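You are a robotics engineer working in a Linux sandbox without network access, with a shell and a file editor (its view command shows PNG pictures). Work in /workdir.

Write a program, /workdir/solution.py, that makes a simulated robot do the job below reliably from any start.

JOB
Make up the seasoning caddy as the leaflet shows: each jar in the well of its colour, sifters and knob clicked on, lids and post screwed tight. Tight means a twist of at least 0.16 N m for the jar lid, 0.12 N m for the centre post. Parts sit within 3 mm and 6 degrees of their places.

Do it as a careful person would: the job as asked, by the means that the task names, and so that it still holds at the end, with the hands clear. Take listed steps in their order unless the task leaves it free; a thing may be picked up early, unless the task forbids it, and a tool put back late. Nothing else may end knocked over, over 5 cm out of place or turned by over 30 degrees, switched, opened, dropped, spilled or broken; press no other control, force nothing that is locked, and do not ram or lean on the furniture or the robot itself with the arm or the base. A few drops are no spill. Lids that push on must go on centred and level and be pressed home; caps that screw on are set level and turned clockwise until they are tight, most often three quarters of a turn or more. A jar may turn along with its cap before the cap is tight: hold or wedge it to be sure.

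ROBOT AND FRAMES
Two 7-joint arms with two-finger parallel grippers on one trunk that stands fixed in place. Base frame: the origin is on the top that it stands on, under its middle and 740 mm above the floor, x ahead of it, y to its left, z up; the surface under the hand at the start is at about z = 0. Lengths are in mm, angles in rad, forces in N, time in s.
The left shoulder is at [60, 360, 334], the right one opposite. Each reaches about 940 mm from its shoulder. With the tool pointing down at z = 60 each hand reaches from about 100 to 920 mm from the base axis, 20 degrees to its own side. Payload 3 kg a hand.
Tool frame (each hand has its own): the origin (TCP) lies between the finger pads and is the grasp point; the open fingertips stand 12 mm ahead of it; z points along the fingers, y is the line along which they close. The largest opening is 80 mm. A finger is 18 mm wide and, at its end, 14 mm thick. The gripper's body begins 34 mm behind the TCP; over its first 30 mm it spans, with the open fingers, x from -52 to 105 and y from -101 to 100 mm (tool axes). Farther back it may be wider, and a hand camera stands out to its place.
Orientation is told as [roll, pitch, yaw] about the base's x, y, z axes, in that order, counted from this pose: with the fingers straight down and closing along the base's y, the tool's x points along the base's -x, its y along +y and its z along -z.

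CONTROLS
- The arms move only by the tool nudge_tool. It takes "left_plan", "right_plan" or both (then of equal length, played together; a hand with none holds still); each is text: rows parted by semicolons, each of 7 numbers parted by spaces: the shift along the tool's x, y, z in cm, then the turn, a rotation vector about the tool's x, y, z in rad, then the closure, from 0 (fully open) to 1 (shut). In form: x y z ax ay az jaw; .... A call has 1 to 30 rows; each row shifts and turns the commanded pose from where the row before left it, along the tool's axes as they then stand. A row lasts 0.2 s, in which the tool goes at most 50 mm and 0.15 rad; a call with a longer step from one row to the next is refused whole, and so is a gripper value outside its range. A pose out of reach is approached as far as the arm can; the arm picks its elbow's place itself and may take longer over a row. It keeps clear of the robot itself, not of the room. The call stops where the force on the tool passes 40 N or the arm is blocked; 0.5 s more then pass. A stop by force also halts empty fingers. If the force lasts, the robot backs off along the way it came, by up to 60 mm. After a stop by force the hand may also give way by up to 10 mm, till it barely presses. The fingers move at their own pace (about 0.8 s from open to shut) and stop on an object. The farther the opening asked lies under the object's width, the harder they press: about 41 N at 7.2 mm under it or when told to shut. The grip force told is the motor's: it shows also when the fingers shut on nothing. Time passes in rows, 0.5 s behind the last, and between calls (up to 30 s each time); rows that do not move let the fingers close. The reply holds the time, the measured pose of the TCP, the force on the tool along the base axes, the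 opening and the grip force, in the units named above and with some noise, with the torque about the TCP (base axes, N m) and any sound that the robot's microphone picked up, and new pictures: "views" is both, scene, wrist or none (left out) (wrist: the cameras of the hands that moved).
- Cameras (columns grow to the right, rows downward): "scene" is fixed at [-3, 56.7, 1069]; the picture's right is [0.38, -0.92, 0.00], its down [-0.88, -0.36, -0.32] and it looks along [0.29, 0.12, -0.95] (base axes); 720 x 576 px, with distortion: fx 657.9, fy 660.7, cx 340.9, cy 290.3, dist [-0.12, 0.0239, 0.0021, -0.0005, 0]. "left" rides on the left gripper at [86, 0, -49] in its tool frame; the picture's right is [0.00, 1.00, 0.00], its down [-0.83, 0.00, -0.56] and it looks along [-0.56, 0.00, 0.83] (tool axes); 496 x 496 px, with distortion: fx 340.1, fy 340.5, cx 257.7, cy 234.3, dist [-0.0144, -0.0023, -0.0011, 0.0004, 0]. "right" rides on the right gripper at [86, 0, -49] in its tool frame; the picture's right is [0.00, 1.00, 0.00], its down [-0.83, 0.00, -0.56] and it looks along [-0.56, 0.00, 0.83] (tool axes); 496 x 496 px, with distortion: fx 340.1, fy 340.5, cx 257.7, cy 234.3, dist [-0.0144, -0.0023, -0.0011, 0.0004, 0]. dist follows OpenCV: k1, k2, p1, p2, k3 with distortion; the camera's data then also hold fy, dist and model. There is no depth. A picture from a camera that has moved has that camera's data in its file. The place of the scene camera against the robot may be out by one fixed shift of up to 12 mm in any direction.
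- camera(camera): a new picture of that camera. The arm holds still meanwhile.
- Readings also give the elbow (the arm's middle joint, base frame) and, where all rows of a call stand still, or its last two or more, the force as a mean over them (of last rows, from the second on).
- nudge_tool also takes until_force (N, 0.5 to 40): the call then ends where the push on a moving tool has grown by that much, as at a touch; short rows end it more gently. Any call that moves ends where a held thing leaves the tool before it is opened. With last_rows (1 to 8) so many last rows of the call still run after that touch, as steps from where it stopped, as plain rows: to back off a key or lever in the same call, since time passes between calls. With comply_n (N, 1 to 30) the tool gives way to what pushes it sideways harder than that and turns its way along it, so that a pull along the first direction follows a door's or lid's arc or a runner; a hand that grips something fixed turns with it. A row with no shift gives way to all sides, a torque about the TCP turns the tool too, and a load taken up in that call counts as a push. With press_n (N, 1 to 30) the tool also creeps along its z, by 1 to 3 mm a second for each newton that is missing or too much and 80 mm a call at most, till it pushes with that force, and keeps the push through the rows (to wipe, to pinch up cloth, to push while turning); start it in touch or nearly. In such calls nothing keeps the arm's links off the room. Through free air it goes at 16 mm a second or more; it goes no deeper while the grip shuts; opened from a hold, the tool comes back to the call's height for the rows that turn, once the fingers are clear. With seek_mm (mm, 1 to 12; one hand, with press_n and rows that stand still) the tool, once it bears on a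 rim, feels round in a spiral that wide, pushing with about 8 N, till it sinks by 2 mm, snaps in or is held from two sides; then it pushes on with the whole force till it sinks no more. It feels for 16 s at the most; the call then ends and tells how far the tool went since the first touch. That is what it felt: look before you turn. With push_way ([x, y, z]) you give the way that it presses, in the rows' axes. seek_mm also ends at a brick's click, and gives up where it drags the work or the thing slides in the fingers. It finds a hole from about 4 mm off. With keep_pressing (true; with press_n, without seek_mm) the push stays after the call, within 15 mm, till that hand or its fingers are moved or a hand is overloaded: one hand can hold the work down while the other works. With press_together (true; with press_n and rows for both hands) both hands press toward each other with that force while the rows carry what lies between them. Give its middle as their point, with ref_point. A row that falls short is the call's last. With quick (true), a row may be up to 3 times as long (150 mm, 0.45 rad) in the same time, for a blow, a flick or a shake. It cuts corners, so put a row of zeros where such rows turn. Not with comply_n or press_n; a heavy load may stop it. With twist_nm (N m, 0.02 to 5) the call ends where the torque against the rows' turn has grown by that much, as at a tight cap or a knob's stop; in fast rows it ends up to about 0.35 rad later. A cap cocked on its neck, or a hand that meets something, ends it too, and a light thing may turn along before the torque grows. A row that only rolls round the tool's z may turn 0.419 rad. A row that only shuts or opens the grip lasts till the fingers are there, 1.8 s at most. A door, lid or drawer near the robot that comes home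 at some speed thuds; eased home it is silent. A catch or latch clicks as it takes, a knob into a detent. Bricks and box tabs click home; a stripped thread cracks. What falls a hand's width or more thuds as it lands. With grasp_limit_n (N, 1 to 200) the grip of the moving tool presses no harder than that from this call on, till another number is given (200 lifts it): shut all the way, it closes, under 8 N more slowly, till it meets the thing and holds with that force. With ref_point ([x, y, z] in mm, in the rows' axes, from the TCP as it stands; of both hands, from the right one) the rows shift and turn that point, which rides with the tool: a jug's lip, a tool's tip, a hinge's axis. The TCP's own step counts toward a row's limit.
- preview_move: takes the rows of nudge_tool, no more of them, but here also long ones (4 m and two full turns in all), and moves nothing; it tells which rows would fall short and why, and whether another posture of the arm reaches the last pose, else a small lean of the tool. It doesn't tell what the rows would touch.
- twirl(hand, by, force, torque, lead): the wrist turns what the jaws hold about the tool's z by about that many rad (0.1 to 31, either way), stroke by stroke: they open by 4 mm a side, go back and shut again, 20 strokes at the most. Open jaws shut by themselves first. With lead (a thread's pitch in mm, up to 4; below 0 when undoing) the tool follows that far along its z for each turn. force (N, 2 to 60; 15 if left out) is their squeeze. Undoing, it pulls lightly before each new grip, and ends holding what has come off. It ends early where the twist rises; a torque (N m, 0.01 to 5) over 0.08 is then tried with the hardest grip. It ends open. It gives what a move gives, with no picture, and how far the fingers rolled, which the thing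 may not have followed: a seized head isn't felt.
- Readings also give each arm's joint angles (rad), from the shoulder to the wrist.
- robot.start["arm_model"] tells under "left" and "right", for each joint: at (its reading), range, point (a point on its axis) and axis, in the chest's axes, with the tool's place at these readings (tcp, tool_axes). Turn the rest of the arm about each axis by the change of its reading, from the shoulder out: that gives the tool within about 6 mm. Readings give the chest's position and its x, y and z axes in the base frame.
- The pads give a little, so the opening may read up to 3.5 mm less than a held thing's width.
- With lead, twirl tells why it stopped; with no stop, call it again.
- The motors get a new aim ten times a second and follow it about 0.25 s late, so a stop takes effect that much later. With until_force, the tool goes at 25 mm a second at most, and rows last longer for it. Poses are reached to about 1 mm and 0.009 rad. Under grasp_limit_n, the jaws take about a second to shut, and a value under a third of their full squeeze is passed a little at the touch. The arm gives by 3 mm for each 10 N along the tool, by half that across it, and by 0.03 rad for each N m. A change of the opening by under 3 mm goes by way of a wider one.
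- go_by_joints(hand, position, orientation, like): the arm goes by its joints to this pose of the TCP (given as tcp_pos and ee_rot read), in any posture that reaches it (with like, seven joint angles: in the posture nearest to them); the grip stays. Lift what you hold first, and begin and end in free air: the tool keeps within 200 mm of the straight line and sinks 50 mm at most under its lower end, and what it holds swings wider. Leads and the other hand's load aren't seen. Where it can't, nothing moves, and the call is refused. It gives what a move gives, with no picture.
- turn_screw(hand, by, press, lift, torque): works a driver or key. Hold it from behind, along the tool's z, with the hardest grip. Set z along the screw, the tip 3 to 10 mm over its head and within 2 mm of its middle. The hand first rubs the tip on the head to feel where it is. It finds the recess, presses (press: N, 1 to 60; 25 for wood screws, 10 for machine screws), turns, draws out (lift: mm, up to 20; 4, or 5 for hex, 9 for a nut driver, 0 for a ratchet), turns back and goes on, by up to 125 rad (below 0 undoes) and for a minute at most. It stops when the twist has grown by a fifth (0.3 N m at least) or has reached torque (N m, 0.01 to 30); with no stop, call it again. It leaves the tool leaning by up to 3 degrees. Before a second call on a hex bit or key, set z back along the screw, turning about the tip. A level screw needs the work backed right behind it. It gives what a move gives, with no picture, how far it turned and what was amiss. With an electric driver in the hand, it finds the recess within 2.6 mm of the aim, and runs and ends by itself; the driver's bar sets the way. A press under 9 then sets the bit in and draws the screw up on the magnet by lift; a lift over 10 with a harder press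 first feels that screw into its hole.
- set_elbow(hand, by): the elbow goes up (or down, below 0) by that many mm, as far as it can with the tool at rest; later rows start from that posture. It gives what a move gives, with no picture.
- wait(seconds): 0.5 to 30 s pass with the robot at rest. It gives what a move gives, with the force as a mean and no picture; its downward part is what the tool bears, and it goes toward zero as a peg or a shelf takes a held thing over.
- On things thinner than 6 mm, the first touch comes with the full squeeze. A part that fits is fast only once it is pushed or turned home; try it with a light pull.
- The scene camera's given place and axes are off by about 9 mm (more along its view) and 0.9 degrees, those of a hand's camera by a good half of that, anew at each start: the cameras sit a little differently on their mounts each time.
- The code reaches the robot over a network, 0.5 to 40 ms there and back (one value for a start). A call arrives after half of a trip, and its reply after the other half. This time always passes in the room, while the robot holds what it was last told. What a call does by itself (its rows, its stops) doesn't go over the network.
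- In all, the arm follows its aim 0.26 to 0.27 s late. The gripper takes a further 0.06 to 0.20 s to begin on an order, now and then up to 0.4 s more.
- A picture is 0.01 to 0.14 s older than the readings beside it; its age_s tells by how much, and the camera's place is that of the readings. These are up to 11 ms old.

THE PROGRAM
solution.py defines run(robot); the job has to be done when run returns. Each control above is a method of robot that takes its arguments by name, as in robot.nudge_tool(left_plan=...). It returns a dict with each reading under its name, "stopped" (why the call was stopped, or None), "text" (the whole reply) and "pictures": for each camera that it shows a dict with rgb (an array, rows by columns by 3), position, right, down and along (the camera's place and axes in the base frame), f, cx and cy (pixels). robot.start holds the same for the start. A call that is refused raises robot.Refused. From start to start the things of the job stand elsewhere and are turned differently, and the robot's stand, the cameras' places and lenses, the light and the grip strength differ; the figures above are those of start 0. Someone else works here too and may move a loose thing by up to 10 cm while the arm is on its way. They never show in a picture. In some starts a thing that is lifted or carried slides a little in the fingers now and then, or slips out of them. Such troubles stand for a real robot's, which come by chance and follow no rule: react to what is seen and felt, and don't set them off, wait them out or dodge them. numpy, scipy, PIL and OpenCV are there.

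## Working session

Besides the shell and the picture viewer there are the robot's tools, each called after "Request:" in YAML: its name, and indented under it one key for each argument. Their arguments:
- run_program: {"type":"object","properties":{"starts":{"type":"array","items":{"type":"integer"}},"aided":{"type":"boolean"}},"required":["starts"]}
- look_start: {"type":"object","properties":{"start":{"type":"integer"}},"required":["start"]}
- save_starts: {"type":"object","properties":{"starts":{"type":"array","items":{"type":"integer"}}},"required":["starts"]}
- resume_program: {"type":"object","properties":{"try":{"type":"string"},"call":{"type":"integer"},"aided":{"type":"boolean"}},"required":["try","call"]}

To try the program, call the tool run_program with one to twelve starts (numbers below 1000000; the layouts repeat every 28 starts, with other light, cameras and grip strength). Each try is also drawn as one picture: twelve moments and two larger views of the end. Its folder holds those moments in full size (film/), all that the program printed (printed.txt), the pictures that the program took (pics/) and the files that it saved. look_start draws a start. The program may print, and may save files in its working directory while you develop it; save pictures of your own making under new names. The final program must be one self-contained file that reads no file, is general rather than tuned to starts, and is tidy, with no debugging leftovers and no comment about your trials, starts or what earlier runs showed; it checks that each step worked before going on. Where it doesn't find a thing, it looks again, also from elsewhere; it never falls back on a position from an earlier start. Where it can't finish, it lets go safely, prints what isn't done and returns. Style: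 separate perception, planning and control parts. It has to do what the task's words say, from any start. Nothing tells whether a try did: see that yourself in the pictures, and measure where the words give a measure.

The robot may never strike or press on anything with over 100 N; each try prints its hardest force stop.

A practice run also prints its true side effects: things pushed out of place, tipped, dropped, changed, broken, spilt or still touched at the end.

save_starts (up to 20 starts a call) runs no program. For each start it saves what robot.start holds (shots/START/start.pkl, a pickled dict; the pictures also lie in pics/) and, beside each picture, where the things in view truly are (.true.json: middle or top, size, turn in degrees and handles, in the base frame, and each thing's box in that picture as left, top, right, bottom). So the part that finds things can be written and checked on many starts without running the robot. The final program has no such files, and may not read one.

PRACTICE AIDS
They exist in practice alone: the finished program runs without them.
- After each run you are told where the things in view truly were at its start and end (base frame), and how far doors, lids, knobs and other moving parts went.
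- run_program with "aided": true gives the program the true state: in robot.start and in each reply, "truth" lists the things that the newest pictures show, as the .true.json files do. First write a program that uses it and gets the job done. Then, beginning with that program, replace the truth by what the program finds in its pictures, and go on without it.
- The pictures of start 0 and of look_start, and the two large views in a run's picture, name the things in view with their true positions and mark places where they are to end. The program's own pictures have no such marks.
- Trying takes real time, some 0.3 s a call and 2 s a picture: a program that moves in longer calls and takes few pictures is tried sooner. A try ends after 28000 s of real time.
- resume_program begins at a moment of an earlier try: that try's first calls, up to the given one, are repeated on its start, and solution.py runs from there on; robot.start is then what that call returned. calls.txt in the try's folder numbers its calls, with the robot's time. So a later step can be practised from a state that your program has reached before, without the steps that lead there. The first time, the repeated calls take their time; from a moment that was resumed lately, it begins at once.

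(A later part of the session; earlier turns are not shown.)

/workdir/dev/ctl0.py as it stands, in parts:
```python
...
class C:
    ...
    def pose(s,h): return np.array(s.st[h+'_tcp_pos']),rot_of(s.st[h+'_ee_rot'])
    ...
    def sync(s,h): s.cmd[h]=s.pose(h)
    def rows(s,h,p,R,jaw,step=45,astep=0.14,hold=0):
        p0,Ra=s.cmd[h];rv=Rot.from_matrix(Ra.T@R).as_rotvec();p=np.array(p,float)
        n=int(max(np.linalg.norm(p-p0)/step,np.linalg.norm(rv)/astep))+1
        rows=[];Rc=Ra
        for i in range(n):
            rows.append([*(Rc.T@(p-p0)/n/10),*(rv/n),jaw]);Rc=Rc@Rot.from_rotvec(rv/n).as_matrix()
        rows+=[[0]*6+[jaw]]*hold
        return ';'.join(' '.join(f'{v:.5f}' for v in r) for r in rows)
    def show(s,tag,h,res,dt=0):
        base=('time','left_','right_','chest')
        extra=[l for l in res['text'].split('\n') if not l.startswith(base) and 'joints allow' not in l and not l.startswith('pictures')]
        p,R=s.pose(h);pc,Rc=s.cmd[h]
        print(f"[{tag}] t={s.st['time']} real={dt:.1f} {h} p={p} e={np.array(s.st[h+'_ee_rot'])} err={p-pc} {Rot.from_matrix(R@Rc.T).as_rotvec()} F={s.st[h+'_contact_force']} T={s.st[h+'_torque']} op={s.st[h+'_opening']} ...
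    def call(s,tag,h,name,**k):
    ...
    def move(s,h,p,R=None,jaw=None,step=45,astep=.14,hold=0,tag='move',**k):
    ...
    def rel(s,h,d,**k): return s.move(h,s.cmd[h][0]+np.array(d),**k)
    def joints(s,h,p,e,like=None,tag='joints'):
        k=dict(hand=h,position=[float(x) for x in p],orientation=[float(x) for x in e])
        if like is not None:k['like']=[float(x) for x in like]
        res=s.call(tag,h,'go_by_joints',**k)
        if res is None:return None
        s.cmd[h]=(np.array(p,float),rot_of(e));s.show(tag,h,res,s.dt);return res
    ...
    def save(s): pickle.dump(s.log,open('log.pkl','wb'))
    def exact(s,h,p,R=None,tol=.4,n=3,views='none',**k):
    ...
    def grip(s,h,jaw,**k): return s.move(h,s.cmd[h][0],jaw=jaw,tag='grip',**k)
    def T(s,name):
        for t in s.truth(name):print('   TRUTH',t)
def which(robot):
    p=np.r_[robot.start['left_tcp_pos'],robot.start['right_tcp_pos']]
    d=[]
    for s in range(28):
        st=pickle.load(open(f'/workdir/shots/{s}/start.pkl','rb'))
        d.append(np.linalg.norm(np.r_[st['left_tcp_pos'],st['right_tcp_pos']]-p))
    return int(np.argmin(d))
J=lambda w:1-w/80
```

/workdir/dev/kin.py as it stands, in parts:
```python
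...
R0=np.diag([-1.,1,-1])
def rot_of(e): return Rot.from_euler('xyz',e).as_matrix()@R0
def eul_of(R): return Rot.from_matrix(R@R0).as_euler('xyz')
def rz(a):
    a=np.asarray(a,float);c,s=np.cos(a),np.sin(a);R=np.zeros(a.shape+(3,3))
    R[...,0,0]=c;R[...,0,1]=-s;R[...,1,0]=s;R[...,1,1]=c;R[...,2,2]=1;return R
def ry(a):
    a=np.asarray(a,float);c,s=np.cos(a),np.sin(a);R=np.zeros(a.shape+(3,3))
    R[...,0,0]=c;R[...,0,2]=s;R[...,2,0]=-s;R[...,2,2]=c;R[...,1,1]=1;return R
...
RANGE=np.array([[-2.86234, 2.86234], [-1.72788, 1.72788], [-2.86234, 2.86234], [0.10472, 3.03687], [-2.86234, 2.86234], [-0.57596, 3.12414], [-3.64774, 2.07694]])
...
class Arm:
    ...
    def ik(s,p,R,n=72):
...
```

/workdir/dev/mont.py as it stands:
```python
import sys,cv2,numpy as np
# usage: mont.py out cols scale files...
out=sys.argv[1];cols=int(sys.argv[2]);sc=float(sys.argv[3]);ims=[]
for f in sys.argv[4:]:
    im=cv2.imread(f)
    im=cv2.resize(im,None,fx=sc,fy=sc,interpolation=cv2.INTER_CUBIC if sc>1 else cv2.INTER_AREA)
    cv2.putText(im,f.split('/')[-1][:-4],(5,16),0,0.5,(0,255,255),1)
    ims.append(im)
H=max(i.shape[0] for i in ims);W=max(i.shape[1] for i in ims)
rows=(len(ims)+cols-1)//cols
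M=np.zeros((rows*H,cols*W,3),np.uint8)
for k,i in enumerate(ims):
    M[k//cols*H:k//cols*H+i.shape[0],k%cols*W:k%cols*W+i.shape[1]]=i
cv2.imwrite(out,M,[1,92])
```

```bash
cd /workdir; cat > dev/pp.sh <<'E'
#!/bin/bash
sed -E -e 's/ q=\[[^]]*\]//' -e 's/stops so far: [0-9]+, the hardest at [0-9]+ N//' -e 's/stopped=None//' -e 's/  +/ /g' -e "s/'size': \[[^]]*\], //" -e 's/ real=[0-9.]+//' -e 's/; the commanded pose now lies.*got//' -e 's/ (left|right) p=/ p=/' -e 's/(err=\[[^]]*\]) \[[^]]*\]/\1/' "$1" | grep -v '^\.$' | grep -v corr
E
dev/pp.sh runs/009_start17/printed.txt | cut -c1-330 | head -32; echo; dev/pp.sh runs/009_start19/printed.txt | cut -c1-330| head -24
```

```text
[move] t=1.6 p=[380.7 561.1 298.7] e=[0. 0. 0.] err=[ 0.7 1.1 -1.3] F=[-0.1, 0.3, 0.9] T=[0.0, 0.04, 0.01] op=79.9 gf=0.0 
[move] t=3.8 p=[346.9 513.6 189.8] e=[0.002 0. 0.8 ] err=[-0.1 -1.4 -0.2] F=[-0.3, 0.1, -0.8] T=[0.01, 0.01, -0.02] op=50.1 gf=0.1 
[move] t=5.0 p=[346.5 514.7 120.1] e=[0.002 0. 0.8 ] err=[-0.5 -0.3 0.1] F=[0.9, -0.5, 0.6] T=[0.01, -0.02, 0.03] op=50.1 gf=0.0 
[grip] t=9.0 p=[347.4 515.4 120.9] e=[0.002 0. 0.8 ] err=[0.4 0.4 0.34] F=[-0.9, 0.7, 2.8] T=[-0.04, -0.01, 0.0] op=20.9 gf=41.9 
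[move] t=10.3 p=[344.6 517.1 202.6] e=[0.002 0. 0.8 ] err=[-2.4 2.1 2.04] F=[0.0, 0.1, -0.9] T=[-0.02, -0.05, -0.01] op=20.9 gf=41.9 
[move] t=12.1 p=[399.1 327.5 219.4] e=[ 0. -0.002 -0.005] err=[-0.9 -2.5 -0.6] F=[-0.3, 0.7, -0.8] T=[-0.02, -0.01, 0.03] op=20.9 gf=41.8 
[move] t=13.8 p=[312.6 207.4 199.7] e=[ 0. 0. -0.298] err=[-0.4 -0.6 -0.3] F=[-0.9, 0.8, -1.3] T=[-0.02, 0.03, 0.02] op=20.9 gf=42.1 
 TRUTH {'name': 'caddy base', 'centre': [313.0, 208.0, 20.0], 'yaw': -90.0, 'tilt': 0, 'foot_top_z': [0.0, 40.0]}
[move] t=14.8 p=[316.5 208.4 158.9] e=[ 0. -0.002 -0.3 ] err=[2. 0.4 0.9] F=[0.4, 0.4, 0.0] T=[0.01, 0.0, 0.03] op=20.9 gf=41.9 
[down] t=20.1 p=[313. 208. 144.1] e=[ 0. -0.002 -0.298] err=[-0.7 0.72 11.18] F=[0.2, -0.3, -2.5] T=[-0.04, 0.01, -0.02] op=20.9 gf=41.7 stopped=stopped in row 9 (left hand): the force on the tool changed by as much as was asked
 TRUTH {'name': 'centre post', 'centre': [313.0, 208.0, 100.0], 'yaw': -67.0, 'tilt': 0, 'foot_top_z': [31.0, 168.0]}
[twirl] t=82.0 p=[312.6 208.4 142.5] e=[-0.005 -0.017 1.546] err=[-0.4 0.4 -1.6] F=[-1.0, 0.1, 0.1] T=[0.02, 0.02, -0.03] op=34.3 gf=0.2 fingers rolled: 7.365 strokes: 8
[move] t=83.4 p=[311.5 207.9 212.5] e=[-0.005 -0.016 1.546] err=[-1.1 -0.5 0. ] F=[0.2, -0.4, 0.3] T=[-0.01, 0.02, 0.0] op=34.3 gf=0.0 
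 TRUTH {'name': 'caddy base', 'centre': [313.0, 208.0, 20.0], 'yaw': -91.0, 'tilt': 0, 'foot_top_z': [0.0, 40.0]}
[move] t=84.7 p=[330. 232.1 212.7] e=[-0.001 -0.007 1.244] err=[-70. -97.9 -7.3] F=[0.1, 0.2, 0.8] T=[0.0, -0.02, -0.03] op=34.3 gf=0.0 left hand out of reach, approached as far as the arm can: row 3 (row 3: joint 2, 7 at its end (1 is at the shoulder); short by 8.0 mm and 0.087 rad)
[move] t=86.0 p=[329.8 232.1 212.5] e=[-0.004 -0.013 1.243] err=[ 23.8 -346.9 82.5] F=[-0.7, 0.2, 0.2] T=[-0.01, 0.0, 0.02] op=62.4 gf=0.0 left hand out of reach, approached as far as the arm can: row 1 (row 1: joint 2, 7 at its end (1 is at the shoulder); short by 44.0 mm and 0.07 rad)
[move] t=86.7 p=[329.4 233. 212.3] e=[-0.004 -0.013 1.243] err=[ 23.4 -346. 142.3] F=[1.0, 0.2, 0.3] T=[-0.01, -0.01, -0.04] op=62.4 gf=0.1 left hand out of reach, approached as far as the arm can: row 1 (row 1: joint 2, 7 at its end (1 is at the shoulder); short by 44.0 mm and 0.052 rad)
[move] t=87.5 p=[328.9 234.6 211.2] e=[ 0. -0.016 1.25 ] err=[ 22.9 -344.4 184.2] F=[0.0, 0.2, 0.3] T=[-0.01, 0.0, 0.03] op=62.4 gf=0.1 left hand out of reach, approached as far as the arm can: row 1 (row 1: joint 2, 7 at its end (1 is at the shoulder); short by 41.0 mm and 0.0 rad)
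[grip] t=91.1 p=[327.3 239.3 207.6] e=[ 0.003 -0.019 1.255] err=[0.1 0. 0. ] F=[-0.5, 0.1, 0.4] T=[-0.01, 0.02, 0.02] op=0.0 gf=32.1 
[move] t=93.0 p=[329.2 235.3 398.3] e=[ 0.004 -0.024 1.255] err=[ 2. -4. 0.7] F=[-1.3, 0.2, 0.5] T=[0.01, 0.0, 0.0] op=0.0 gf=32.2 
[move] t=94.0 p=[337.2 244.7 378.8] e=[ 0.002 -0.019 1.12 ] err=[-62.8 -85.3 158.8] F=[-0.6, 0.1, 0.1] T=[-0.01, -0.05, 0.0] op=0.0 gf=32.9 left hand out of reach, approached as far as the arm can: row 2 (row 2: joint 2, 7 at its end (1 is at the shoulder); short by 25.0 mm and 0.14 rad)
[move] t=94.8 p=[336.8 243.4 378.9] e=[ 0.005 -0.024 1.117] err=[ 23.8 35.4 163.9] F=[0.0, -1.2, 0.1] T=[0.07, 0.02, -0.02] op=0.0 gf=32.6 left hand out of reach, approached as far as the arm can: row 1 (row 1: joint 2, 7 at its end (1 is at the shoulder); short by 13.0 mm and 0.122 rad)
[move] t=98.8 p=[313.4 205. 194.3] e=[ 0.01 -0.03 1.126] err=[-1.1 -3. 2.3] F=[-0.2, -0.4, -0.1] T=[0.0, 0.0, 0.04] op=0.0 gf=32.1 
[down] t=104.8 p=[313.6 206.8 193.2] e=[ 0.018 -0.035 1.134] err=[-0.7 -0.92 25.74] F=[-0.1, 0.7, 0.1] T=[0.01, -0.02, 0.01] op=0.0 gf=32.5 
[down20] t=106.9 p=[313.6 206.8 193.2] e=[ 0.018 -0.035 1.134] err=[-0.7 -0.92 40.74] F=[-0.7, -0.6, -0.7] T=[0.0, 0.02, 0.01] op=0.0 gf=32.6 
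[down15] t=108.1 p=[313.6 206.8 193.2] e=[ 0.018 -0.035 1.134] err=[-0.7 -0.92 44.74] F=[0.1, 0.5, 0.6] T=[0.0, -0.04, -0.02] op=0.0 gf=32.7 
[pull] t=111.2 p=[314.1 206.4 206. ] e=[ 0.018 -0.035 1.134] err=[ 0.5 -0.4 0.8] F=[0.9, 0.2, 0.9] T=[0.01, -0.03, 0.02] op=0.0 gf=32.7 
[grip] t=112.6 p=[314.1 206.4 205.9] e=[ 0.018 -0.035 1.134] err=[ 0. 0. -0.1] F=[0.0, 0.2, 0.0] T=[0.03, 0.0, -0.02] op=62.0 gf=0.0 
[move] t=113.9 p=[314.3 205.8 266.6] e=[ 0.014 -0.035 1.136] err=[ 0.2 -0.6 0.6] F=[0.5, 0.5, 0.2] T=[-0.01, -0.02, 0.02] op=62.0 gf=0.0 
 TRUTH {'name': 'caddy base', 'centre': [313.0, 208.0, 20.0], 'yaw': -91.0, 'tilt': 0, 'foot_top_z': [0.0, 40.0]}


[move] t=1.5 p=[401.3 480.1 331.2] e=[-0.003 -0.002 0. ] err=[1.3 0.1 1.2] F=[0.4, -0.2, 0.1] T=[-0.01, 0.01, 0.0] op=80.1 gf=0.0 
[move] t=4.4 p=[418.8 151.3 325. ] e=[0. 0. 0.] err=[-1.2 1.3 -5. ] F=[-0.2, 0.6, 0.2] T=[0.05, -0.03, 0.0] op=79.9 gf=0.1 
[move] t=7.1 p=[438.2 288.8 254.1] e=[-0.002 0.004 0.599] err=[-1.8 -1.2 -5.9] F=[0.3, 0.3, 0.7] T=[-0.01, 0.02, 0.01] op=79.9 gf=0.1 
 TRUTH {'name': 'oregano jar', 'centre': [475.0, 332.0, 22.0], 'yaw': -57.0, 'tilt': 90, 'foot_top_z': [0.0, 44.0]}
[move] t=9.1 p=[420.1 -3.1 329.5] e=[0.002 0. 0.002] err=[ 0.1 -3.1 -0.5] F=[-1.2, -0.9, 0.3] T=[-0.01, 0.0, -0.02] op=79.9 gf=0.1 
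[move] t=11.2 p=[ 381.9 -333.5 252.8] e=[0.003 0.002 0.005] err=[ 1.9 -3.5 -7.2] F=[0.3, -0.4, 0.8] T=[-0.02, -0.02, -0.02] op=79.9 gf=0.1 
[move] t=12.9 p=[326.5 250.9 261.1] e=[ 0.007 0.501 -0.502] err=[-3.5 0.9 1.1] F=[0.0, 0.3, 0.2] T=[-0.04, 0.0, 0.02] op=64.0 gf=0.0 
[move] t=14.4 p=[253.7 213.9 161.5] e=[ 0.002 0.499 -0.502] err=[-2.3 0.9 -2.5] F=[-0.9, 0.5, -0.3] T=[0.01, -0.02, 0.01] op=64.0 gf=0.0 
[move] t=15.8 p=[256.4 213. 73.2] e=[ 0.002 0.499 -0.502] err=[ 0.4 0. -0.8] F=[1.7, -0.7, 4.6] T=[-0.01, -0.06, 0.03] op=64.0 gf=0.0 
[grip] t=20.3 p=[256.6 213. 74.1] e=[ 0. 0.499 -0.502] err=[ 0.6 -0.56 -0.14] F=[0.2, -1.0, 0.6] T=[-0.02, 0.0, -0.02] op=43.7 gf=39.8 
[move] t=21.6 p=[254.8 216.5 144.9] e=[ 0. 0.501 -0.502] err=[-1.2 2.94 0.66] F=[-0.3, 0.0, -1.3] T=[0.01, -0.02, -0.03] op=43.7 gf=39.9 
[move] t=23.8 p=[238.6 10.6 141.3] e=[-0.002 0.499 -1.571] err=[1. 0.3 1.3] F=[-0.4, 0.4, -0.6] T=[-0.01, -0.02, -0.03] op=43.7 gf=40.0 
[move] t=24.7 p=[241.5 12.3 102.3] e=[-0.002 0.499 -1.574] err=[2.4 1. 2.3] F=[0.3, 0.2, 0.3] T=[-0.04, -0.01, -0.01] op=43.7 gf=40.2 
[down] t=28.6 p=[237.7 9. 76.2] e=[-0.002 0.499 -1.574] err=[ 0.84 -0.94 12.8 ] F=[-0.1, 0.0, 0.7] T=[-0.01, -0.02, 0.0] op=43.7 gf=40.1 stopped=stopped in row 7 (left hand): the force on the tool changed by as much as was asked
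 TRUTH {'name': 'paprika jar', 'centre': [238.0, 9.0, 58.0], 'yaw': 0.0, 'tilt': 0, 'foot_top_z': [10.0, 106.0]}
[grip] t=29.6 p=[238. 10. 76.2] e=[-0.002 0.499 -1.574] err=[0.3 1. 0. ] F=[-0.6, -0.5, 0.8] T=[-0.02, 0.03, -0.01] op=59.7 gf=0.0 
[move] t=30.9 p=[236.7 9.2 165.7] e=[-0.002 0.499 -1.574] err=[-1. 0.2 -0.5] F=[-0.2, 0.4, -0.3] T=[-0.01, 0.0, -0.01] op=59.7 gf=0.0 
 TRUTH {'name': 'paprika jar', 'centre': [238.0, 10.0, 58.0], 'yaw': 0.0, 'tilt': 0, 'foot_top_z': [10.0, 106.0]}
[move] t=32.4 p=[ 235.4 -129.1 144.6] e=[ 0.002 0.503 -1.293] err=[-0.6 51.9 4.6] F=[0.4, 0.0, -0.2] T=[-0.02, -0.01, -0.01] op=55.7 gf=0.1 left hand out of reach, approached as far as the arm can: row 4 (row 4: the arm would meet the other arm; short by 14.0 mm and 0.017 rad)
[move] t=33.7 p=[ 236. -179.2 30.8] e=[ 0.002 0.505 -1.295] err=[-0.725 3.664 0.8 ] F=[-0.4, -0.2, 0.3] T=[-0.01, -0.01, -0.02] op=55.7 gf=0.0 
[touch] t=38.3 p=[ 237.3 -183.4 23.1] e=[ 0.002 0.503 -1.295] err=[-0.124 0.658 5.66 ] F=[0.1, 0.0, 0.7] T=[-0.04, 0.04, -0.02] op=55.5 gf=0.0 stopped=stopped in row 6 (left hand): the force on the tool changed by as much as was asked
[move] t=39.1 p=[ 237.3 -182.9 25. ] e=[ 0.002 0.503 -1.295] err=[0. 0.5 0.7] F=[-0.2, -0.4, -0.6] T=[0.0, 0.01, 0.0] op=55.3 gf=0.1 
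[grip] t=40.0 p=[ 237.3 -182.9 25. ] e=[ 0.002 0.503 -1.295] err=[0. 0.5 0.7] F=[0.5, -0.5, 0.4] T=[0.03, 0.01, 0.0] op=37.6 gf=40.4 
[move] t=40.8 p=[ 238.2 -182.5 53.3] e=[ 0.002 0.502 -1.293] err=[ 0.9 0.9 -81. ] F=[-0.1, 0.1, -0.3] T=[-0.02, 0.01, -0.05] op=37.6 gf=40.6 left hand out of reach, approached as far as the arm can: row 1 (row 1: the arm would meet the other arm; short by 10.0 mm and 0.0 rad)
```

```bash
cd /workdir; ls runs/009_start17/pics/*.png | xargs -n1 basename | tr '\n' ' '; python dev/mont.py dev/m.jpg 5 0.64 $(ls runs/009_start17/pics/*left.png | head -20)
```

```text
000_left.png 000_right.png 000_scene.png 001_left.png 002_left.png 008_left.png 009_left.png 010_left.png 013_left.png 019_left.png 020_left.png 023_left.png 025_left.png 026_left.png 032_left.png 033_left.png 034_left.png 041_left.png 047_left.png 048_left.png 050_left.png 055_left.png 
```

View /workdir/dev/m.jpg

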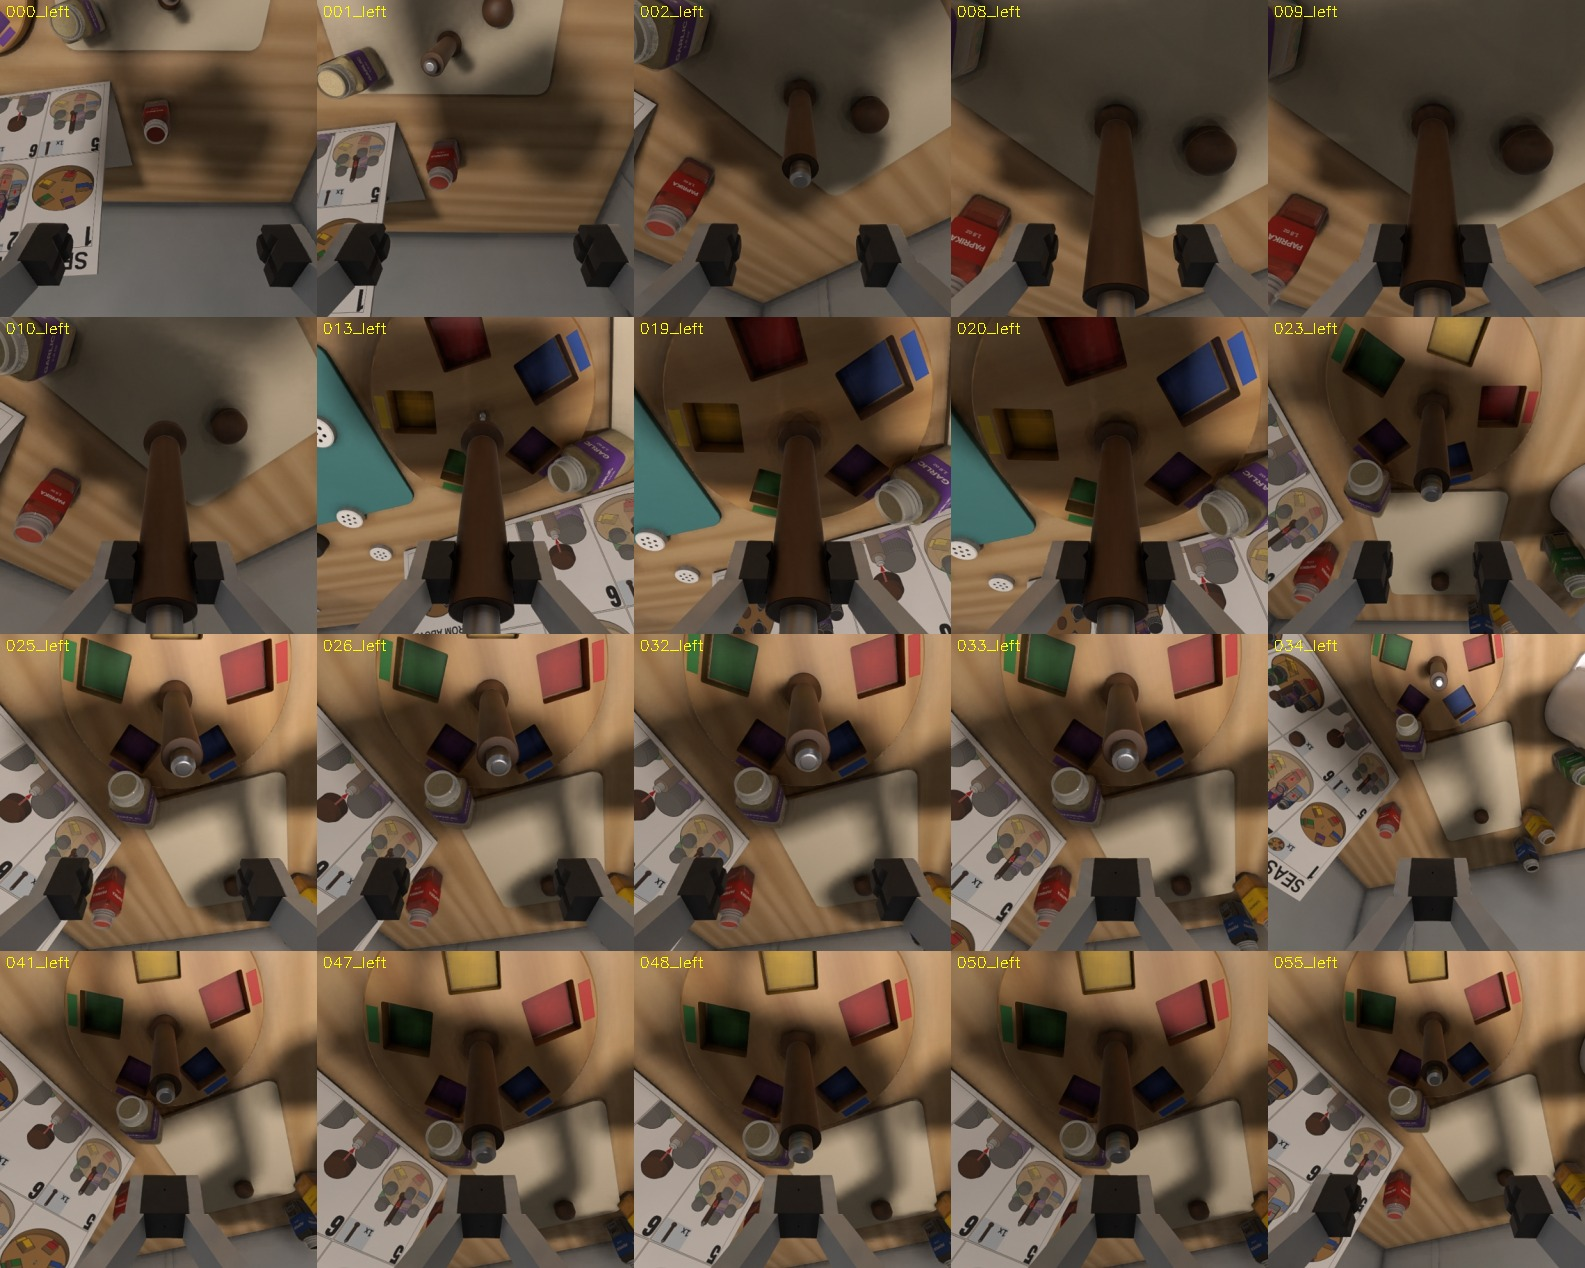

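```bash
cd /workdir; dev/pp.sh runs/009_start19/printed.txt | cut -c1-260| sed -n 25,40p; echo;  dev/pp.sh runs/009_start20/printed.txt | cut -c1-260 | head -18; echo; dev/pp.sh runs/009_start3/printed.txt | cut -c1-200 | head -12; grep -E "down|twirl" runs/009_start17/printed.txt | head -2; python - <<'E'
import pickle
L=pickle.load(open('runs/009_start17/log.pkl','rb'))
for t,n,k,r in L:
    if n=='twirl':print(r['text'])
E
```

```text
[move] t=42.5 p=[235.4 8.1 131.5] e=[ 0.002 0.502 -1.293] err=[-2.925 -0.336 -3.5 ] F=[-0.4, -0.4, 0.3] T=[0.02, -0.02, 0.0] op=37.6 gf=39.8 
[move] t=43.4 p=[238. 6.4 120. ] e=[ 0.004 0.503 -1.295] err=[-1.825 -2.036 -2. ] F=[-0.1, -1.4, 3.1] T=[0.01, -0.05, 0.03] op=37.5 gf=39.8 
[down] t=47.6 p=[241.1 8.8 118.4] e=[ 0.002 0.503 -1.295] err=[ 0.336 -1.242 9.24 ] F=[-0.1, -1.0, 0.3] T=[0.0, -0.02, -0.01] op=37.5 gf=39.9 stopped=stopped in row 4 (left hand): the force on the tool changed by as much as was asked
 TRUTH {'name': 'sifter', 'centre': [118.0, 53.0, 5.0], 'yaw': 106.0, 'tilt': 0, 'foot_top_z': [0.0, 9.0]}
 TRUTH {'name': 'sifter', 'centre': [50.0, -211.0, 5.0], 'yaw': 174.0, 'tilt': 0, 'foot_top_z': [0.0, 9.0]}
 TRUTH {'name': 'sifter', 'centre': [521.0, -217.0, 5.0], 'yaw': -115.0, 'tilt': 0, 'foot_top_z': [0.0, 9.0]}
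 TRUTH {'name': 'sifter', 'centre': [240.0, 12.0, 107.0], 'yaw': 83.0, 'tilt': 45, 'foot_top_z': [86.0, 127.0]}
 TRUTH {'name': 'sifter', 'centre': [414.0, -500.0, 5.0], 'yaw': -98.0, 'tilt': 0, 'foot_top_z': [0.0, 9.0]}
[down12] t=49.2 p=[241.4 8.5 117.7] e=[ 0.001 0.501 -1.295] err=[ 0.3 -0.3 7.3] F=[0.5, -1.1, 1.2] T=[-0.05, -0.06, -0.01] op=37.2 gf=40.2 stopped=stopped in row 5 (left hand): the force on the tool changed by as much as was asked
[grip] t=50.4 p=[241.9 9.5 117.7] e=[ 0.001 0.501 -1.295] err=[0.5 1. 0. ] F=[-0.2, 0.4, 0.6] T=[0.03, 0.0, 0.02] op=56.4 gf=0.0 
[move] t=51.7 p=[242. 9.7 166.9] e=[ 0.001 0.501 -1.295] err=[ 0.6 1.2 -0.8] F=[-0.3, 0.4, -0.1] T=[0.02, 0.02, -0.01] op=56.4 gf=0.2 
 TRUTH {'name': 'sifter', 'centre': [118.0, 53.0, 5.0], 'yaw': 106.0, 'tilt': 0, 'foot_top_z': [0.0, 9.0]}
 TRUTH {'name': 'sifter', 'centre': [50.0, -211.0, 5.0], 'yaw': 174.0, 'tilt': 0, 'foot_top_z': [0.0, 9.0]}
 TRUTH {'name': 'sifter', 'centre': [521.0, -217.0, 5.0], 'yaw': -115.0, 'tilt': 0, 'foot_top_z': [0.0, 9.0]}
 TRUTH {'name': 'sifter', 'centre': [236.0, -49.0, 33.0], 'yaw': -92.0, 'tilt': 180, 'foot_top_z': [28.0, 37.0]}
 TRUTH {'name': 'sifter', 'centre': [414.0, -500.0, 5.0], 'yaw': -98.0, 'tilt': 0, 'foot_top_z': [0.0, 9.0]}

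[move] t=1.5 p=[ 331.6 -228. 329.3] e=[-0.005 -0.002 0. ] err=[ 1.6 2. -0.7] F=[-0.1, -0.6, -0.2] T=[0.01, 0.03, 0.02] op=79.8 gf=0.0 
[move] t=3.4 p=[401.3 299.3 330.2] e=[-0.005 -0.002 0. ] err=[ 1.3 -0.7 0.2] F=[0.0, -0.5, 0.4] T=[0.0, 0.02, 0.01] op=80.0 gf=0.1 
[move] t=4.8 p=[401. 381.2 330.5] e=[0. 0. 0.] err=[1. 1.2 0.5] F=[0.1, 1.1, 0.0] T=[-0.01, 0.02, 0.0] op=80.0 gf=0.1 
[wall] t=8.5 p=[399. 449.8 330.1] e=[0.002 0. 0.001] err=[ -1. -50.2 0.1] F=[-0.6, -0.5, -0.4] T=[0.05, -0.02, -0.03] op=80.0 gf=0.1 stopped=stopped in row 9 (left hand): the force on the tool changed by as much as was asked
[move] t=9.5 p=[399.5 389. 329.5] e=[0.003 0. 0.002] err=[ 0.5 -0.8 -0.6] F=[1.2, 0.0, -0.4] T=[0.02, 0.01, 0.01] op=80.0 gf=0.0 
[move] t=10.4 p=[400.2 301.5 330.8] e=[0.005 0. 0.002] err=[0.2 1.5 0.8] F=[-0.3, -1.0, 0.5] T=[-0.02, -0.02, 0.02] op=80.0 gf=0.0 
[move] t=11.2 p=[ 331.8 -228.3 329.2] e=[0. 0. 0.] err=[ 1.8 1.7 -0.8] F=[-0.2, 0.1, 0.1] T=[-0.03, -0.01, 0.01] op=79.8 gf=0.0 
[move] t=13.7 p=[ 602.2 -418.7 399.5] e=[0. 0. 0.002] err=[ 2.2 1.3 -0.5] F=[0.0, -0.1, -0.3] T=[-0.02, -0.02, -0.02] op=79.8 gf=0.1 
[backwall] t=20.5 p=[ 748.5 -418.2 399.4] e=[ 0. -0.003 0. ] err=[-51.5 1.8 -0.6] F=[-1.1, 0.8, 0.0] T=[0.01, -0.05, 0.01] op=79.8 gf=0.1 stopped=stopped in row 17 (right hand): the force on the tool changed by as much as was asked
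[move] t=21.6 p=[ 687.7 -418.5 399.3] e=[ 0. -0.001 0. ] err=[-0.8 -0.3 -0.1] F=[0.0, 0.3, 0.6] T=[0.04, -0.01, -0.02] op=79.8 gf=0.1 
[move] t=24.3 p=[ 398.1 -302.4 401.5] e=[0. 0. 0.002] err=[-1.9 -2.4 1.5] F=[-0.5, -0.4, 0.6] T=[-0.01, 0.03, -0.02] op=79.8 gf=0.1 
[move] t=25.4 p=[400.9 201.5 401.3] e=[0.003 0. 0.002] err=[0.9 1.5 1.3] F=[0.2, 0.7, 0.2] T=[-0.02, 0.01, 0.01] op=80.0 gf=0.0 
[move] t=26.6 p=[ 347.7 -299.9 302.4] e=[0. 0. 0.] err=[-2.3 0.1 2.4] F=[-0.3, 0.3, -0.1] T=[0.01, -0.02, 0.03] op=79.8 gf=0.0 
[move] t=28.1 p=[402.5 352. 332.7] e=[-0.002 0. 0. ] err=[2.5 2. 2.7] F=[-0.1, -0.5, 0.4] T=[-0.01, -0.01, -0.01] op=80.0 gf=0.0 
[move] t=31.0 p=[361.8 -44.6 231. ] e=[ 0.007 -0.897 0.791] err=[-1.2 1.4 1. ] F=[0.3, -0.4, -0.4] T=[-0.02, 0.02, -0.02] op=79.8 gf=0.0 
[move] t=33.0 p=[361.6 -45.5 116.3] e=[ 0.005 -0.899 0.798] err=[-1.4 0.5 1.3] F=[0.4, 0.4, -0.3] T=[-0.01, -0.03, -0.01] op=79.8 gf=0.0 
[body] t=34.5 p=[361.9 -47.1 99.4] e=[ 0.005 -0.899 0.798] err=[-1.1 -1.1 59.4] F=[0.0, 0.6, 0.3] T=[-0.02, -0.03, 0.0] op=79.8 gf=0.0 right hand out of reach, approached as far as the arm can: row 5 (row 5: the arm would meet the robot's body; short by 5.0 mm
[move] t=35.7 p=[359.4 -44.9 218.9] e=[ 0.007 -0.893 0.799] err=[-2.5 2.2 -0.5] F=[-0.5, 0.3, 0.3] T=[-0.02, -0.01, 0.0] op=79.8 gf=0.1 

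[move] t=2.6 p=[300.1 700.8 299.9] e=[ 0. -0.005 0.602] err=[ 0.1 0.8 -0.1] F=[-0.3, 0.2, 0.5] T=[0.05, 0.03, -0.03] op=80.0 gf=0.2 
[move] t=5.6 p=[400.2 499.3 249.1] e=[0.002 0. 0.628] err=[ 0.2 -0.7 -0.9] F=[-0.3, 0.0, 0.2] T=[-0.02, 0.0, -0.01] op=12.3 gf=0.0 
[move] t=8.0 p=[369.3 451.3 60.5] e=[0.002 0. 0.628] err=[ 1.051 -1.021 0.5 ] F=[0.0, -0.2, -0.4] T=[-0.01, 0.01, 0.01] op=12.3 gf=0.0 
[move] t=11.8 p=[368.4 452.2 26.4] e=[0.002 0. 0.63 ] err=[ 0.151 -0.121 -0.6 ] F=[-0.6, 0.3, -0.8] T=[-0.02, 0.0, -0.03] op=12.3 gf=0.0 
[grip] t=15.9 p=[368.1 452.4 27.5] e=[0.002 0. 0.628] err=[ 0.693 -0.05 0.02 ] F=[0.1, 0.9, 1.0] T=[0.0, 0.02, 0.03] op=16.3 gf=0.1 
[drag] t=17.9 p=[389.8 439.8 26.9] e=[ 0.002 -0.002 0.423] err=[ 0.025 0.515 -0.1 ] F=[-2.3, 2.3, 1.1] T=[-0.03, 0.01, -0.01] op=15.6 gf=0.1 
[drag] t=19.6 p=[409.1 425.2 26.8] e=[ 0.002 -0.002 0.206] err=[ 0.673 0.23 -0.2 ] F=[-1.4, 2.8, -0.8] T=[-0.04, 0.07, -0.02] op=15.5 gf=0.1 
[drag] t=21.5 p=[424.6 410.1 27.1] e=[-0.002 0.004 0.003] err=[0.6 0.1 0.1] F=[-3.7, 0.5, -0.3] T=[-0.07, 0.06, 0.11] op=14.8 gf=0.0 
[drag] t=23.0 p=[436.7 395.4 26.9] e=[-0.002 0.003 -0.209] err=[ 0.273 0.37 -0.1 ] F=[-0.3, -1.0, -3.3] T=[-0.03, 0.06, 0.08] op=14.5 gf=0.0 
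[grip] t=24.5 p=[436.9 395.7 27.8] e=[-0.002 0.002 -0.209] err=[0.473 0.67 0.8 ] F=[0.1, 0.3, -0.6] T=[0.02, -0.04, 0.01] op=10.2 gf=0.0 
[move] t=26.7 p=[437.4 395.5 177.7] e=[ 0. -0.002 -0.209] err=[0.973 0.47 0.7 ] F=[-0.6, 0.6, -0.6] T=[0.0, -0.03, 0.04] op=10.2 gf=0.0 
 TRUTH {'name': 'caddy base', 'centre': [358.0, 385.0, 20.0], 'yaw': -118.0, 'tilt': 0, 'foot_top_z': [0.0, 40.0]}
[down] t=20.1 real=7.5 left p=[313.  208.  144.1] e=[ 0.    -0.002 -0.298] err=[-0.7   0.72 11.18] [-0.001 -0.002  0.002] F=[0.2, -0.3, -2.5] T=[-0.04, 0.01, -0.02] op=20.9 gf=41.7 q=[ 0.124 -0.41   0.562  3.035  0.454  0.503 -0.058] stopped=stopped in row 9 (left hand): the force on the tool changed by as much as was asked; the commanded pose now lies on the row's line, as far along as the tool got stopped in row 9 (left hand): the force on the tool changed by as much as was asked; the commanded pose now lies on the row's line, as far along as the tool got
[twirl] t=82.0 real=96.6 left p=[312.6 208.4 142.5] e=[-0.005 -0.017  1.546] err=[-0.4  0.4 -1.6] [ 0.005 -0.017  1.844] F=[-1.0, 0.1, 0.1] T=[0.02, 0.02, -0.03] op=34.3 gf=0.2 q=[ 1.342 -0.565 -1.044  2.99  -0.887  0.667 -3.595] stopped=None fingers rolled: 7.365 strokes: 8
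time: 82.0
left_tcp_pos: [312.6, 208.4, 142.5]
left_ee_rot: [-0.005, -0.017, 1.546]
left_contact_force: [-1.0, 0.1, 0.1]
left_mean force: [0.11, 0.14, 0.03]
left_torque: [0.02, 0.02, -0.03]
left_opening: 34.3
left_gripper_force: 0.2
left_joint angles: [1.342, -0.565, -1.044, 2.99, -0.887, 0.667, -3.595]
left_elbow: [99.8, 508.2, 626.3]
right_tcp_pos: [694.3, -359.8, 240.6]
right_ee_rot: [0.0, 0.0, 0.0]
right_contact_force: [-0.5, 0.3, 0.6]
right_mean force: [-0.15, 0.06, -0.18]
right_torque: [0.0, 0.0, -0.04]
right_opening: 80.0
right_gripper_force: 0.1
right_joint angles: [-0.016, 0.349, 0.017, 1.84, -0.007, 0.953, 0.005]
right_elbow: [245.0, -362.3, 601.0]
chest position: [-0.1, 0.1, 334.0]
chest axes: [[1.0, 0.0, 0.0], [0.0, 1.0, 0.0], [0.0, 0.0, 1.0]]
fingers rolled: 7.365
strokes: 8
```

```bash
cd /workdir; python dev/mont.py dev/m.jpg 4 0.55 $(ls runs/009_start20/pics/*.png | tail -n +4 | head -12)
```

```text
(no output)
```

View /workdir/dev/m.jpg

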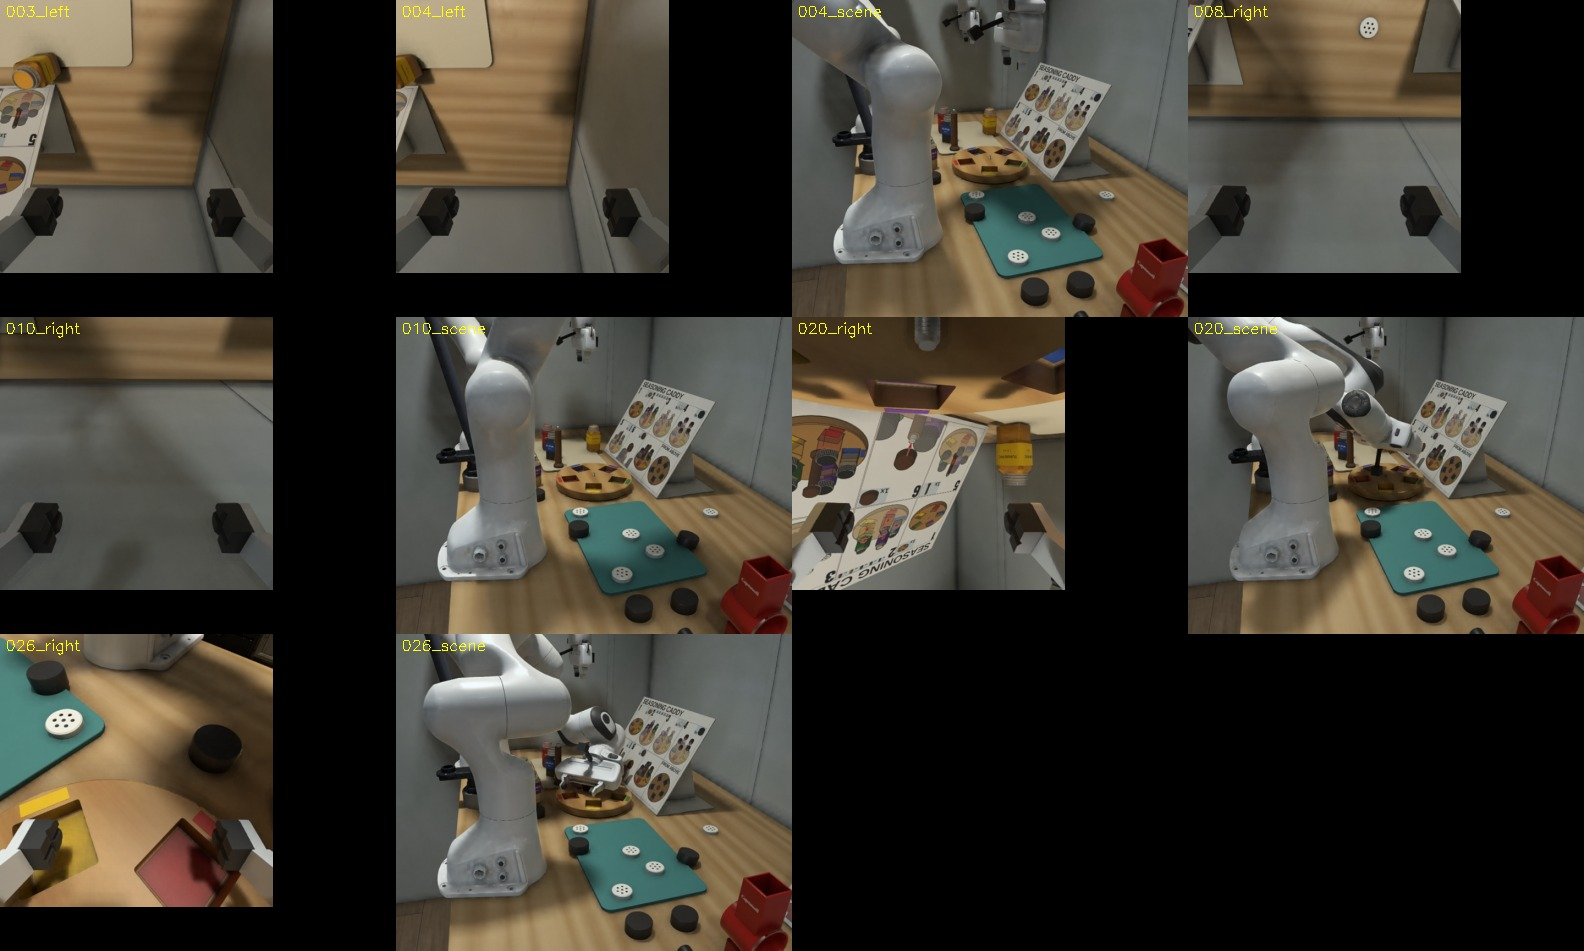

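```bash
cd /workdir; cat >> dev/ctl0.py <<'E'
def goto(c,h,p,e,tag='goto'):
    Q=Arm(h).ik(np.array(p,float),rot_of(e),360)
    m=np.minimum(Q-RANGE[:,0],RANGE[:,1]-Q).min(1)
    q=Q[np.argmin(abs(Q[:,2])+(abs(Q[:,0])>2)*3+(abs(Q[:,4])>1.5)*3+(m<.08)*2)]
    return c.joints(h,p,e,like=q,tag=tag)
def raw(c,h,pts,R=None,tag='raw',**k):
    p0,Ra=c.cmd[h];rows=[]
    for p in pts:
        rows.append([*(Ra.T@(np.array(p)-p0)/10),0,0,0,c.jaw[h]]);p0=np.array(p,float)
    res=c.call(tag,h,'nudge_tool',**{h+'_plan':';'.join(' '.join(f'{v:.5f}' for v in r) for r in rows)},**k)
    c.cmd[h]=(p0,Ra);c.show(tag,h,res,c.dt)
E
cat > solution.py <<'E'
import sys;sys.path.insert(0,'/workdir/dev')
from ctl0 import *
D=np.radians
def E1(c):
    goto(c,'right',[350,-450,400],[0,0,0]);h='left';goto(c,h,[300,700,450],[0,0,0])
    def touch(e,x0,tag,z=470):
        goto(c,h,[x0-50,400,z],e);goto(c,h,[x0,400,z],e)
        c.rel(h,[70,0,0],until_force=3,step=4,tag='t');c.rel(h,[2.5,0,0],hold=4,tag=tag)
        p,R=c.pose(h);print('  >>',tag,'n',R[0],'x',p[0],'F',c.st.get(h+'_mean force'),'T',c.st[h+'_torque']);c.rel(h,[-60,0,0])
    touch([0,-1.3,0],745,'tip');touch([0,-.6,0],735,'m55');touch([0,-.35,0],720,'m70');touch([0,-.1,0],710,'m84')
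    touch([0,-.4,.0],720,'m67');touch(eul_of(ry(-.4)@rz(.5)@R0),690,'diag');touch(eul_of(ry(-.6)@rz(1.57)@R0),690,'side')
    goto(c,h,[550,400,470],eul_of(ry(-.6)@rz(-1.5)@R0))
    touch(eul_of(ry(-.9)@rz(3.14)@R0),720,'cam38');touch(eul_of(ry(-.4)@rz(3.14)@R0),670,'cam67')
def E2(c):
    goto(c,'right',[350,-450,400],[0,0,0]);h='left';rng=np.random.default_rng(0)
    for P in (np.array([400,250,260.]),np.array([400,-150,260.])):
        goto(c,h,P,[0,0,0])
        for i in range(4):goto(c,h,P+rng.normal(0,2,3),[0,0,0],'small')
        for i in range(4):
            goto(c,h,P+[0,0,60],[0,0,0]);s=np.linspace(0,1,[5,9,9,15][i])[1:];s=s*s*(3-2*s)
            raw(c,h,[P+[0,0,60-60*t] for t in s],tag='smooth')
        for i in range(3):
            goto(c,h,P,[0,0,0])
            for k in range(3):c.rel(h,[0,0,-4],step=[1.1,2.1,.55][i],until_force=4,tag=f'desc{i}')
        for i in range(5):c.rel(h,rng.normal(0,1,3),tag='tiny')
        for i in range(3):c.rel(h,[0,0,0],hold=4,tag='hold')
def strokes(c,h,W,y0,y1,n,lead,tq,op,astep=.1):
    for k in range(n):
        p=c.pose(h)[0]*[0,0,1]+W
        c.move(h,p-[0,0,lead*(y0-y1)/6.28],[0,0,y1],astep=astep,twist_nm=tq,tag='stroke')
        if c.st['stopped']:return
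        c.grip(h,J(op));c.move(h,c.pose(h)[0]*[0,0,1]+W,[0,0,y0],astep=.4);c.grip(h,1)
def creep(c,h,n,da):
    for k in range(n):
        c.move(h,c.cmd[h][0],rz(-da)@c.cmd[h][1],hold=2,tag='creep')
        if c.st.get('heard'):break
def E3(c):
    goto(c,'right',[300,-560,400],[0,0,-.5]);h='left';y=D(-29);W=np.array([309.6-72,10.3,0])
    goto(c,h,[256,213,300],[0,0,y]);c.grip(h,J(62));c.exact(h,[256,213,78]);c.grip(h,1);c.rel(h,[0,0,70])
    goto(c,h,W+[0,0,140],[0,0,-1.571]);goto(c,h,W+[0,0,106],[0,0,-1.571]);c.rel(h,[0,0,-35],until_force=5,step=5,tag='down')
    c.grip(h,J(58));c.rel(h,[0,0,90])
    goto(c,h,[236,-181,150],[0,0,-1.2]);goto(c,h,[236,-181,26],[0,0,-1.2]);c.rel(h,[0,0,-10],until_force=3,step=2,tag='touch');c.rel(h,[0,0,1.2]);c.grip(h,1,views='wrist');c.rel(h,[0,0,120])
    goto(c,h,W+[0,0,140],[0,0,-1.2]);goto(c,h,W+[0,0,123],[0,0,-1.2]);c.call('pic',h,'camera',camera=h)
    for i in range(7):
        c.rel(h,[0,0,-2],step=1.1,hold=2,tag='down')
        if c.st.get('heard') or c.st[h+'_mean force'][2]>12:break
    c.grip(h,J(62));c.rel(h,[0,0,50],views='wrist')
    goto(c,h,[345,-225,150],[0,0,-1]);goto(c,h,[345,-225,23],[0,0,-1]);c.grip(h,1,views='wrist');c.rel(h,[0,0,120])
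    goto(c,h,W+[0,0,150],[0,0,.2]);goto(c,h,W+[0,0,128],[0,0,.2]);c.call('pic',h,'camera',camera=h)
    c.rel(h,[0,0,-25],until_force=4,step=2,tag='down',views='wrist')
    strokes(c,h,W,.2,-2.6,5,4,.12,58);c.T('paprika');creep(c,h,14,.05);c.grip(h,J(62));c.rel(h,[0,0,50],views='wrist');c.T('caddy')
def E4(c):
    goto(c,'right',[300,-560,400],[0,0,-.5])
    h='left';P=np.array([415,517,0.]);W=np.array([304,106,0.])
    c.move(h,[415,517,300]);c.grip(h,J(50));goto(c,h,P+[0,0,200],[0,0,0]);goto(c,h,P+[0,0,120],[0,0,0]);c.grip(h,1);c.rel(h,[0,0,150])
    goto(c,h,W+[0,0,270],[0,0,.4]);goto(c,h,W+[0,0,158],[0,0,.4]);c.T('caddy')
    c.rel(h,[0,0,-25],until_force=4,step=2,tag='down',views='wrist');c.T('post')
    strokes(c,h,W,.4,-2.4,5,1.5,.1,34);c.T('post');creep(c,h,5,.04);c.grip(h,J(64));c.rel(h,[0,0,70],views='wrist');c.T('caddy')
    K=np.array([429,311,0.]);goto(c,h,K+[0,0,250],[0,0,0]);goto(c,h,K+[-30,0,100],[0,0,0]);c.call('pic',h,'camera',camera=h);c.T('knob')
def E5(c):
    goto(c,'right',[300,-560,400],[0,0,-.5])
    h='left';P=np.array([347,515,0.]);K=np.array([306,579,0.]);W=np.array([313,208,0.]);e=[0,.12,-.5]
    c.move(h,[347,515,300]);c.grip(h,J(50));goto(c,h,P+[0,0,200],[0,0,0]);goto(c,h,P+[0,0,120],[0,0,0]);c.grip(h,1);c.rel(h,[0,0,150])
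    goto(c,h,W+[0,0,270],[0,0,.8]);goto(c,h,W+[0,0,158],[0,0,.8])
    c.rel(h,[0,0,-25],until_force=4,step=2,tag='down',views='wrist')
    strokes(c,h,W,.8,-1.6,5,1.5,.1,34);c.T('post');creep(c,h,5,.04);c.grip(h,J(64));c.rel(h,[0,0,70],views='wrist');c.T('caddy')
    goto(c,h,K+[0,0,250],[0,0,.5])
    for a in(-1,.5,2):
        goto(c,h,K+[0,0,110]+rz(a)@[-30,0,0],[0,0,a]);c.call('pic',h,'camera',camera=h)
    goto(c,h,K+[0,0,100],[0,0,.5]);goto(c,h,K+[0,0,27],[0,0,.5]);c.grip(h,1,views='wrist');c.rel(h,[0,0,200],views='wrist')
    goto(c,h,W+[0,0,230],[0,0,-.5]);goto(c,h,W+[0,0,190],[0,0,-.5]);c.call('pic',h,'camera',camera=h)
    for i in range(14):
        c.rel(h,[0,0,-2],step=1.1,hold=2,tag='down')
        if c.st.get('heard') or c.st[h+'_mean force'][2]>22:break
    c.call('pic',h,'camera',camera=h);c.T('knob');c.sync(h)
    c.rel(h,[0,0,5],until_force=3,step=1,tag='pull');c.sync(h)
    c.grip(h,J(62));c.rel(h,[0,0,60],hold=2,views='wrist');c.T('knob');c.T('post');c.T('caddy')
def run(robot):
    c=C(robot)
    try:{1:E1,9:E2,19:E3,17:E5}[which(robot)](c)
    finally:c.save()
    print(('.'*99+'\n')*30)
E
```

```text
(no output)
```

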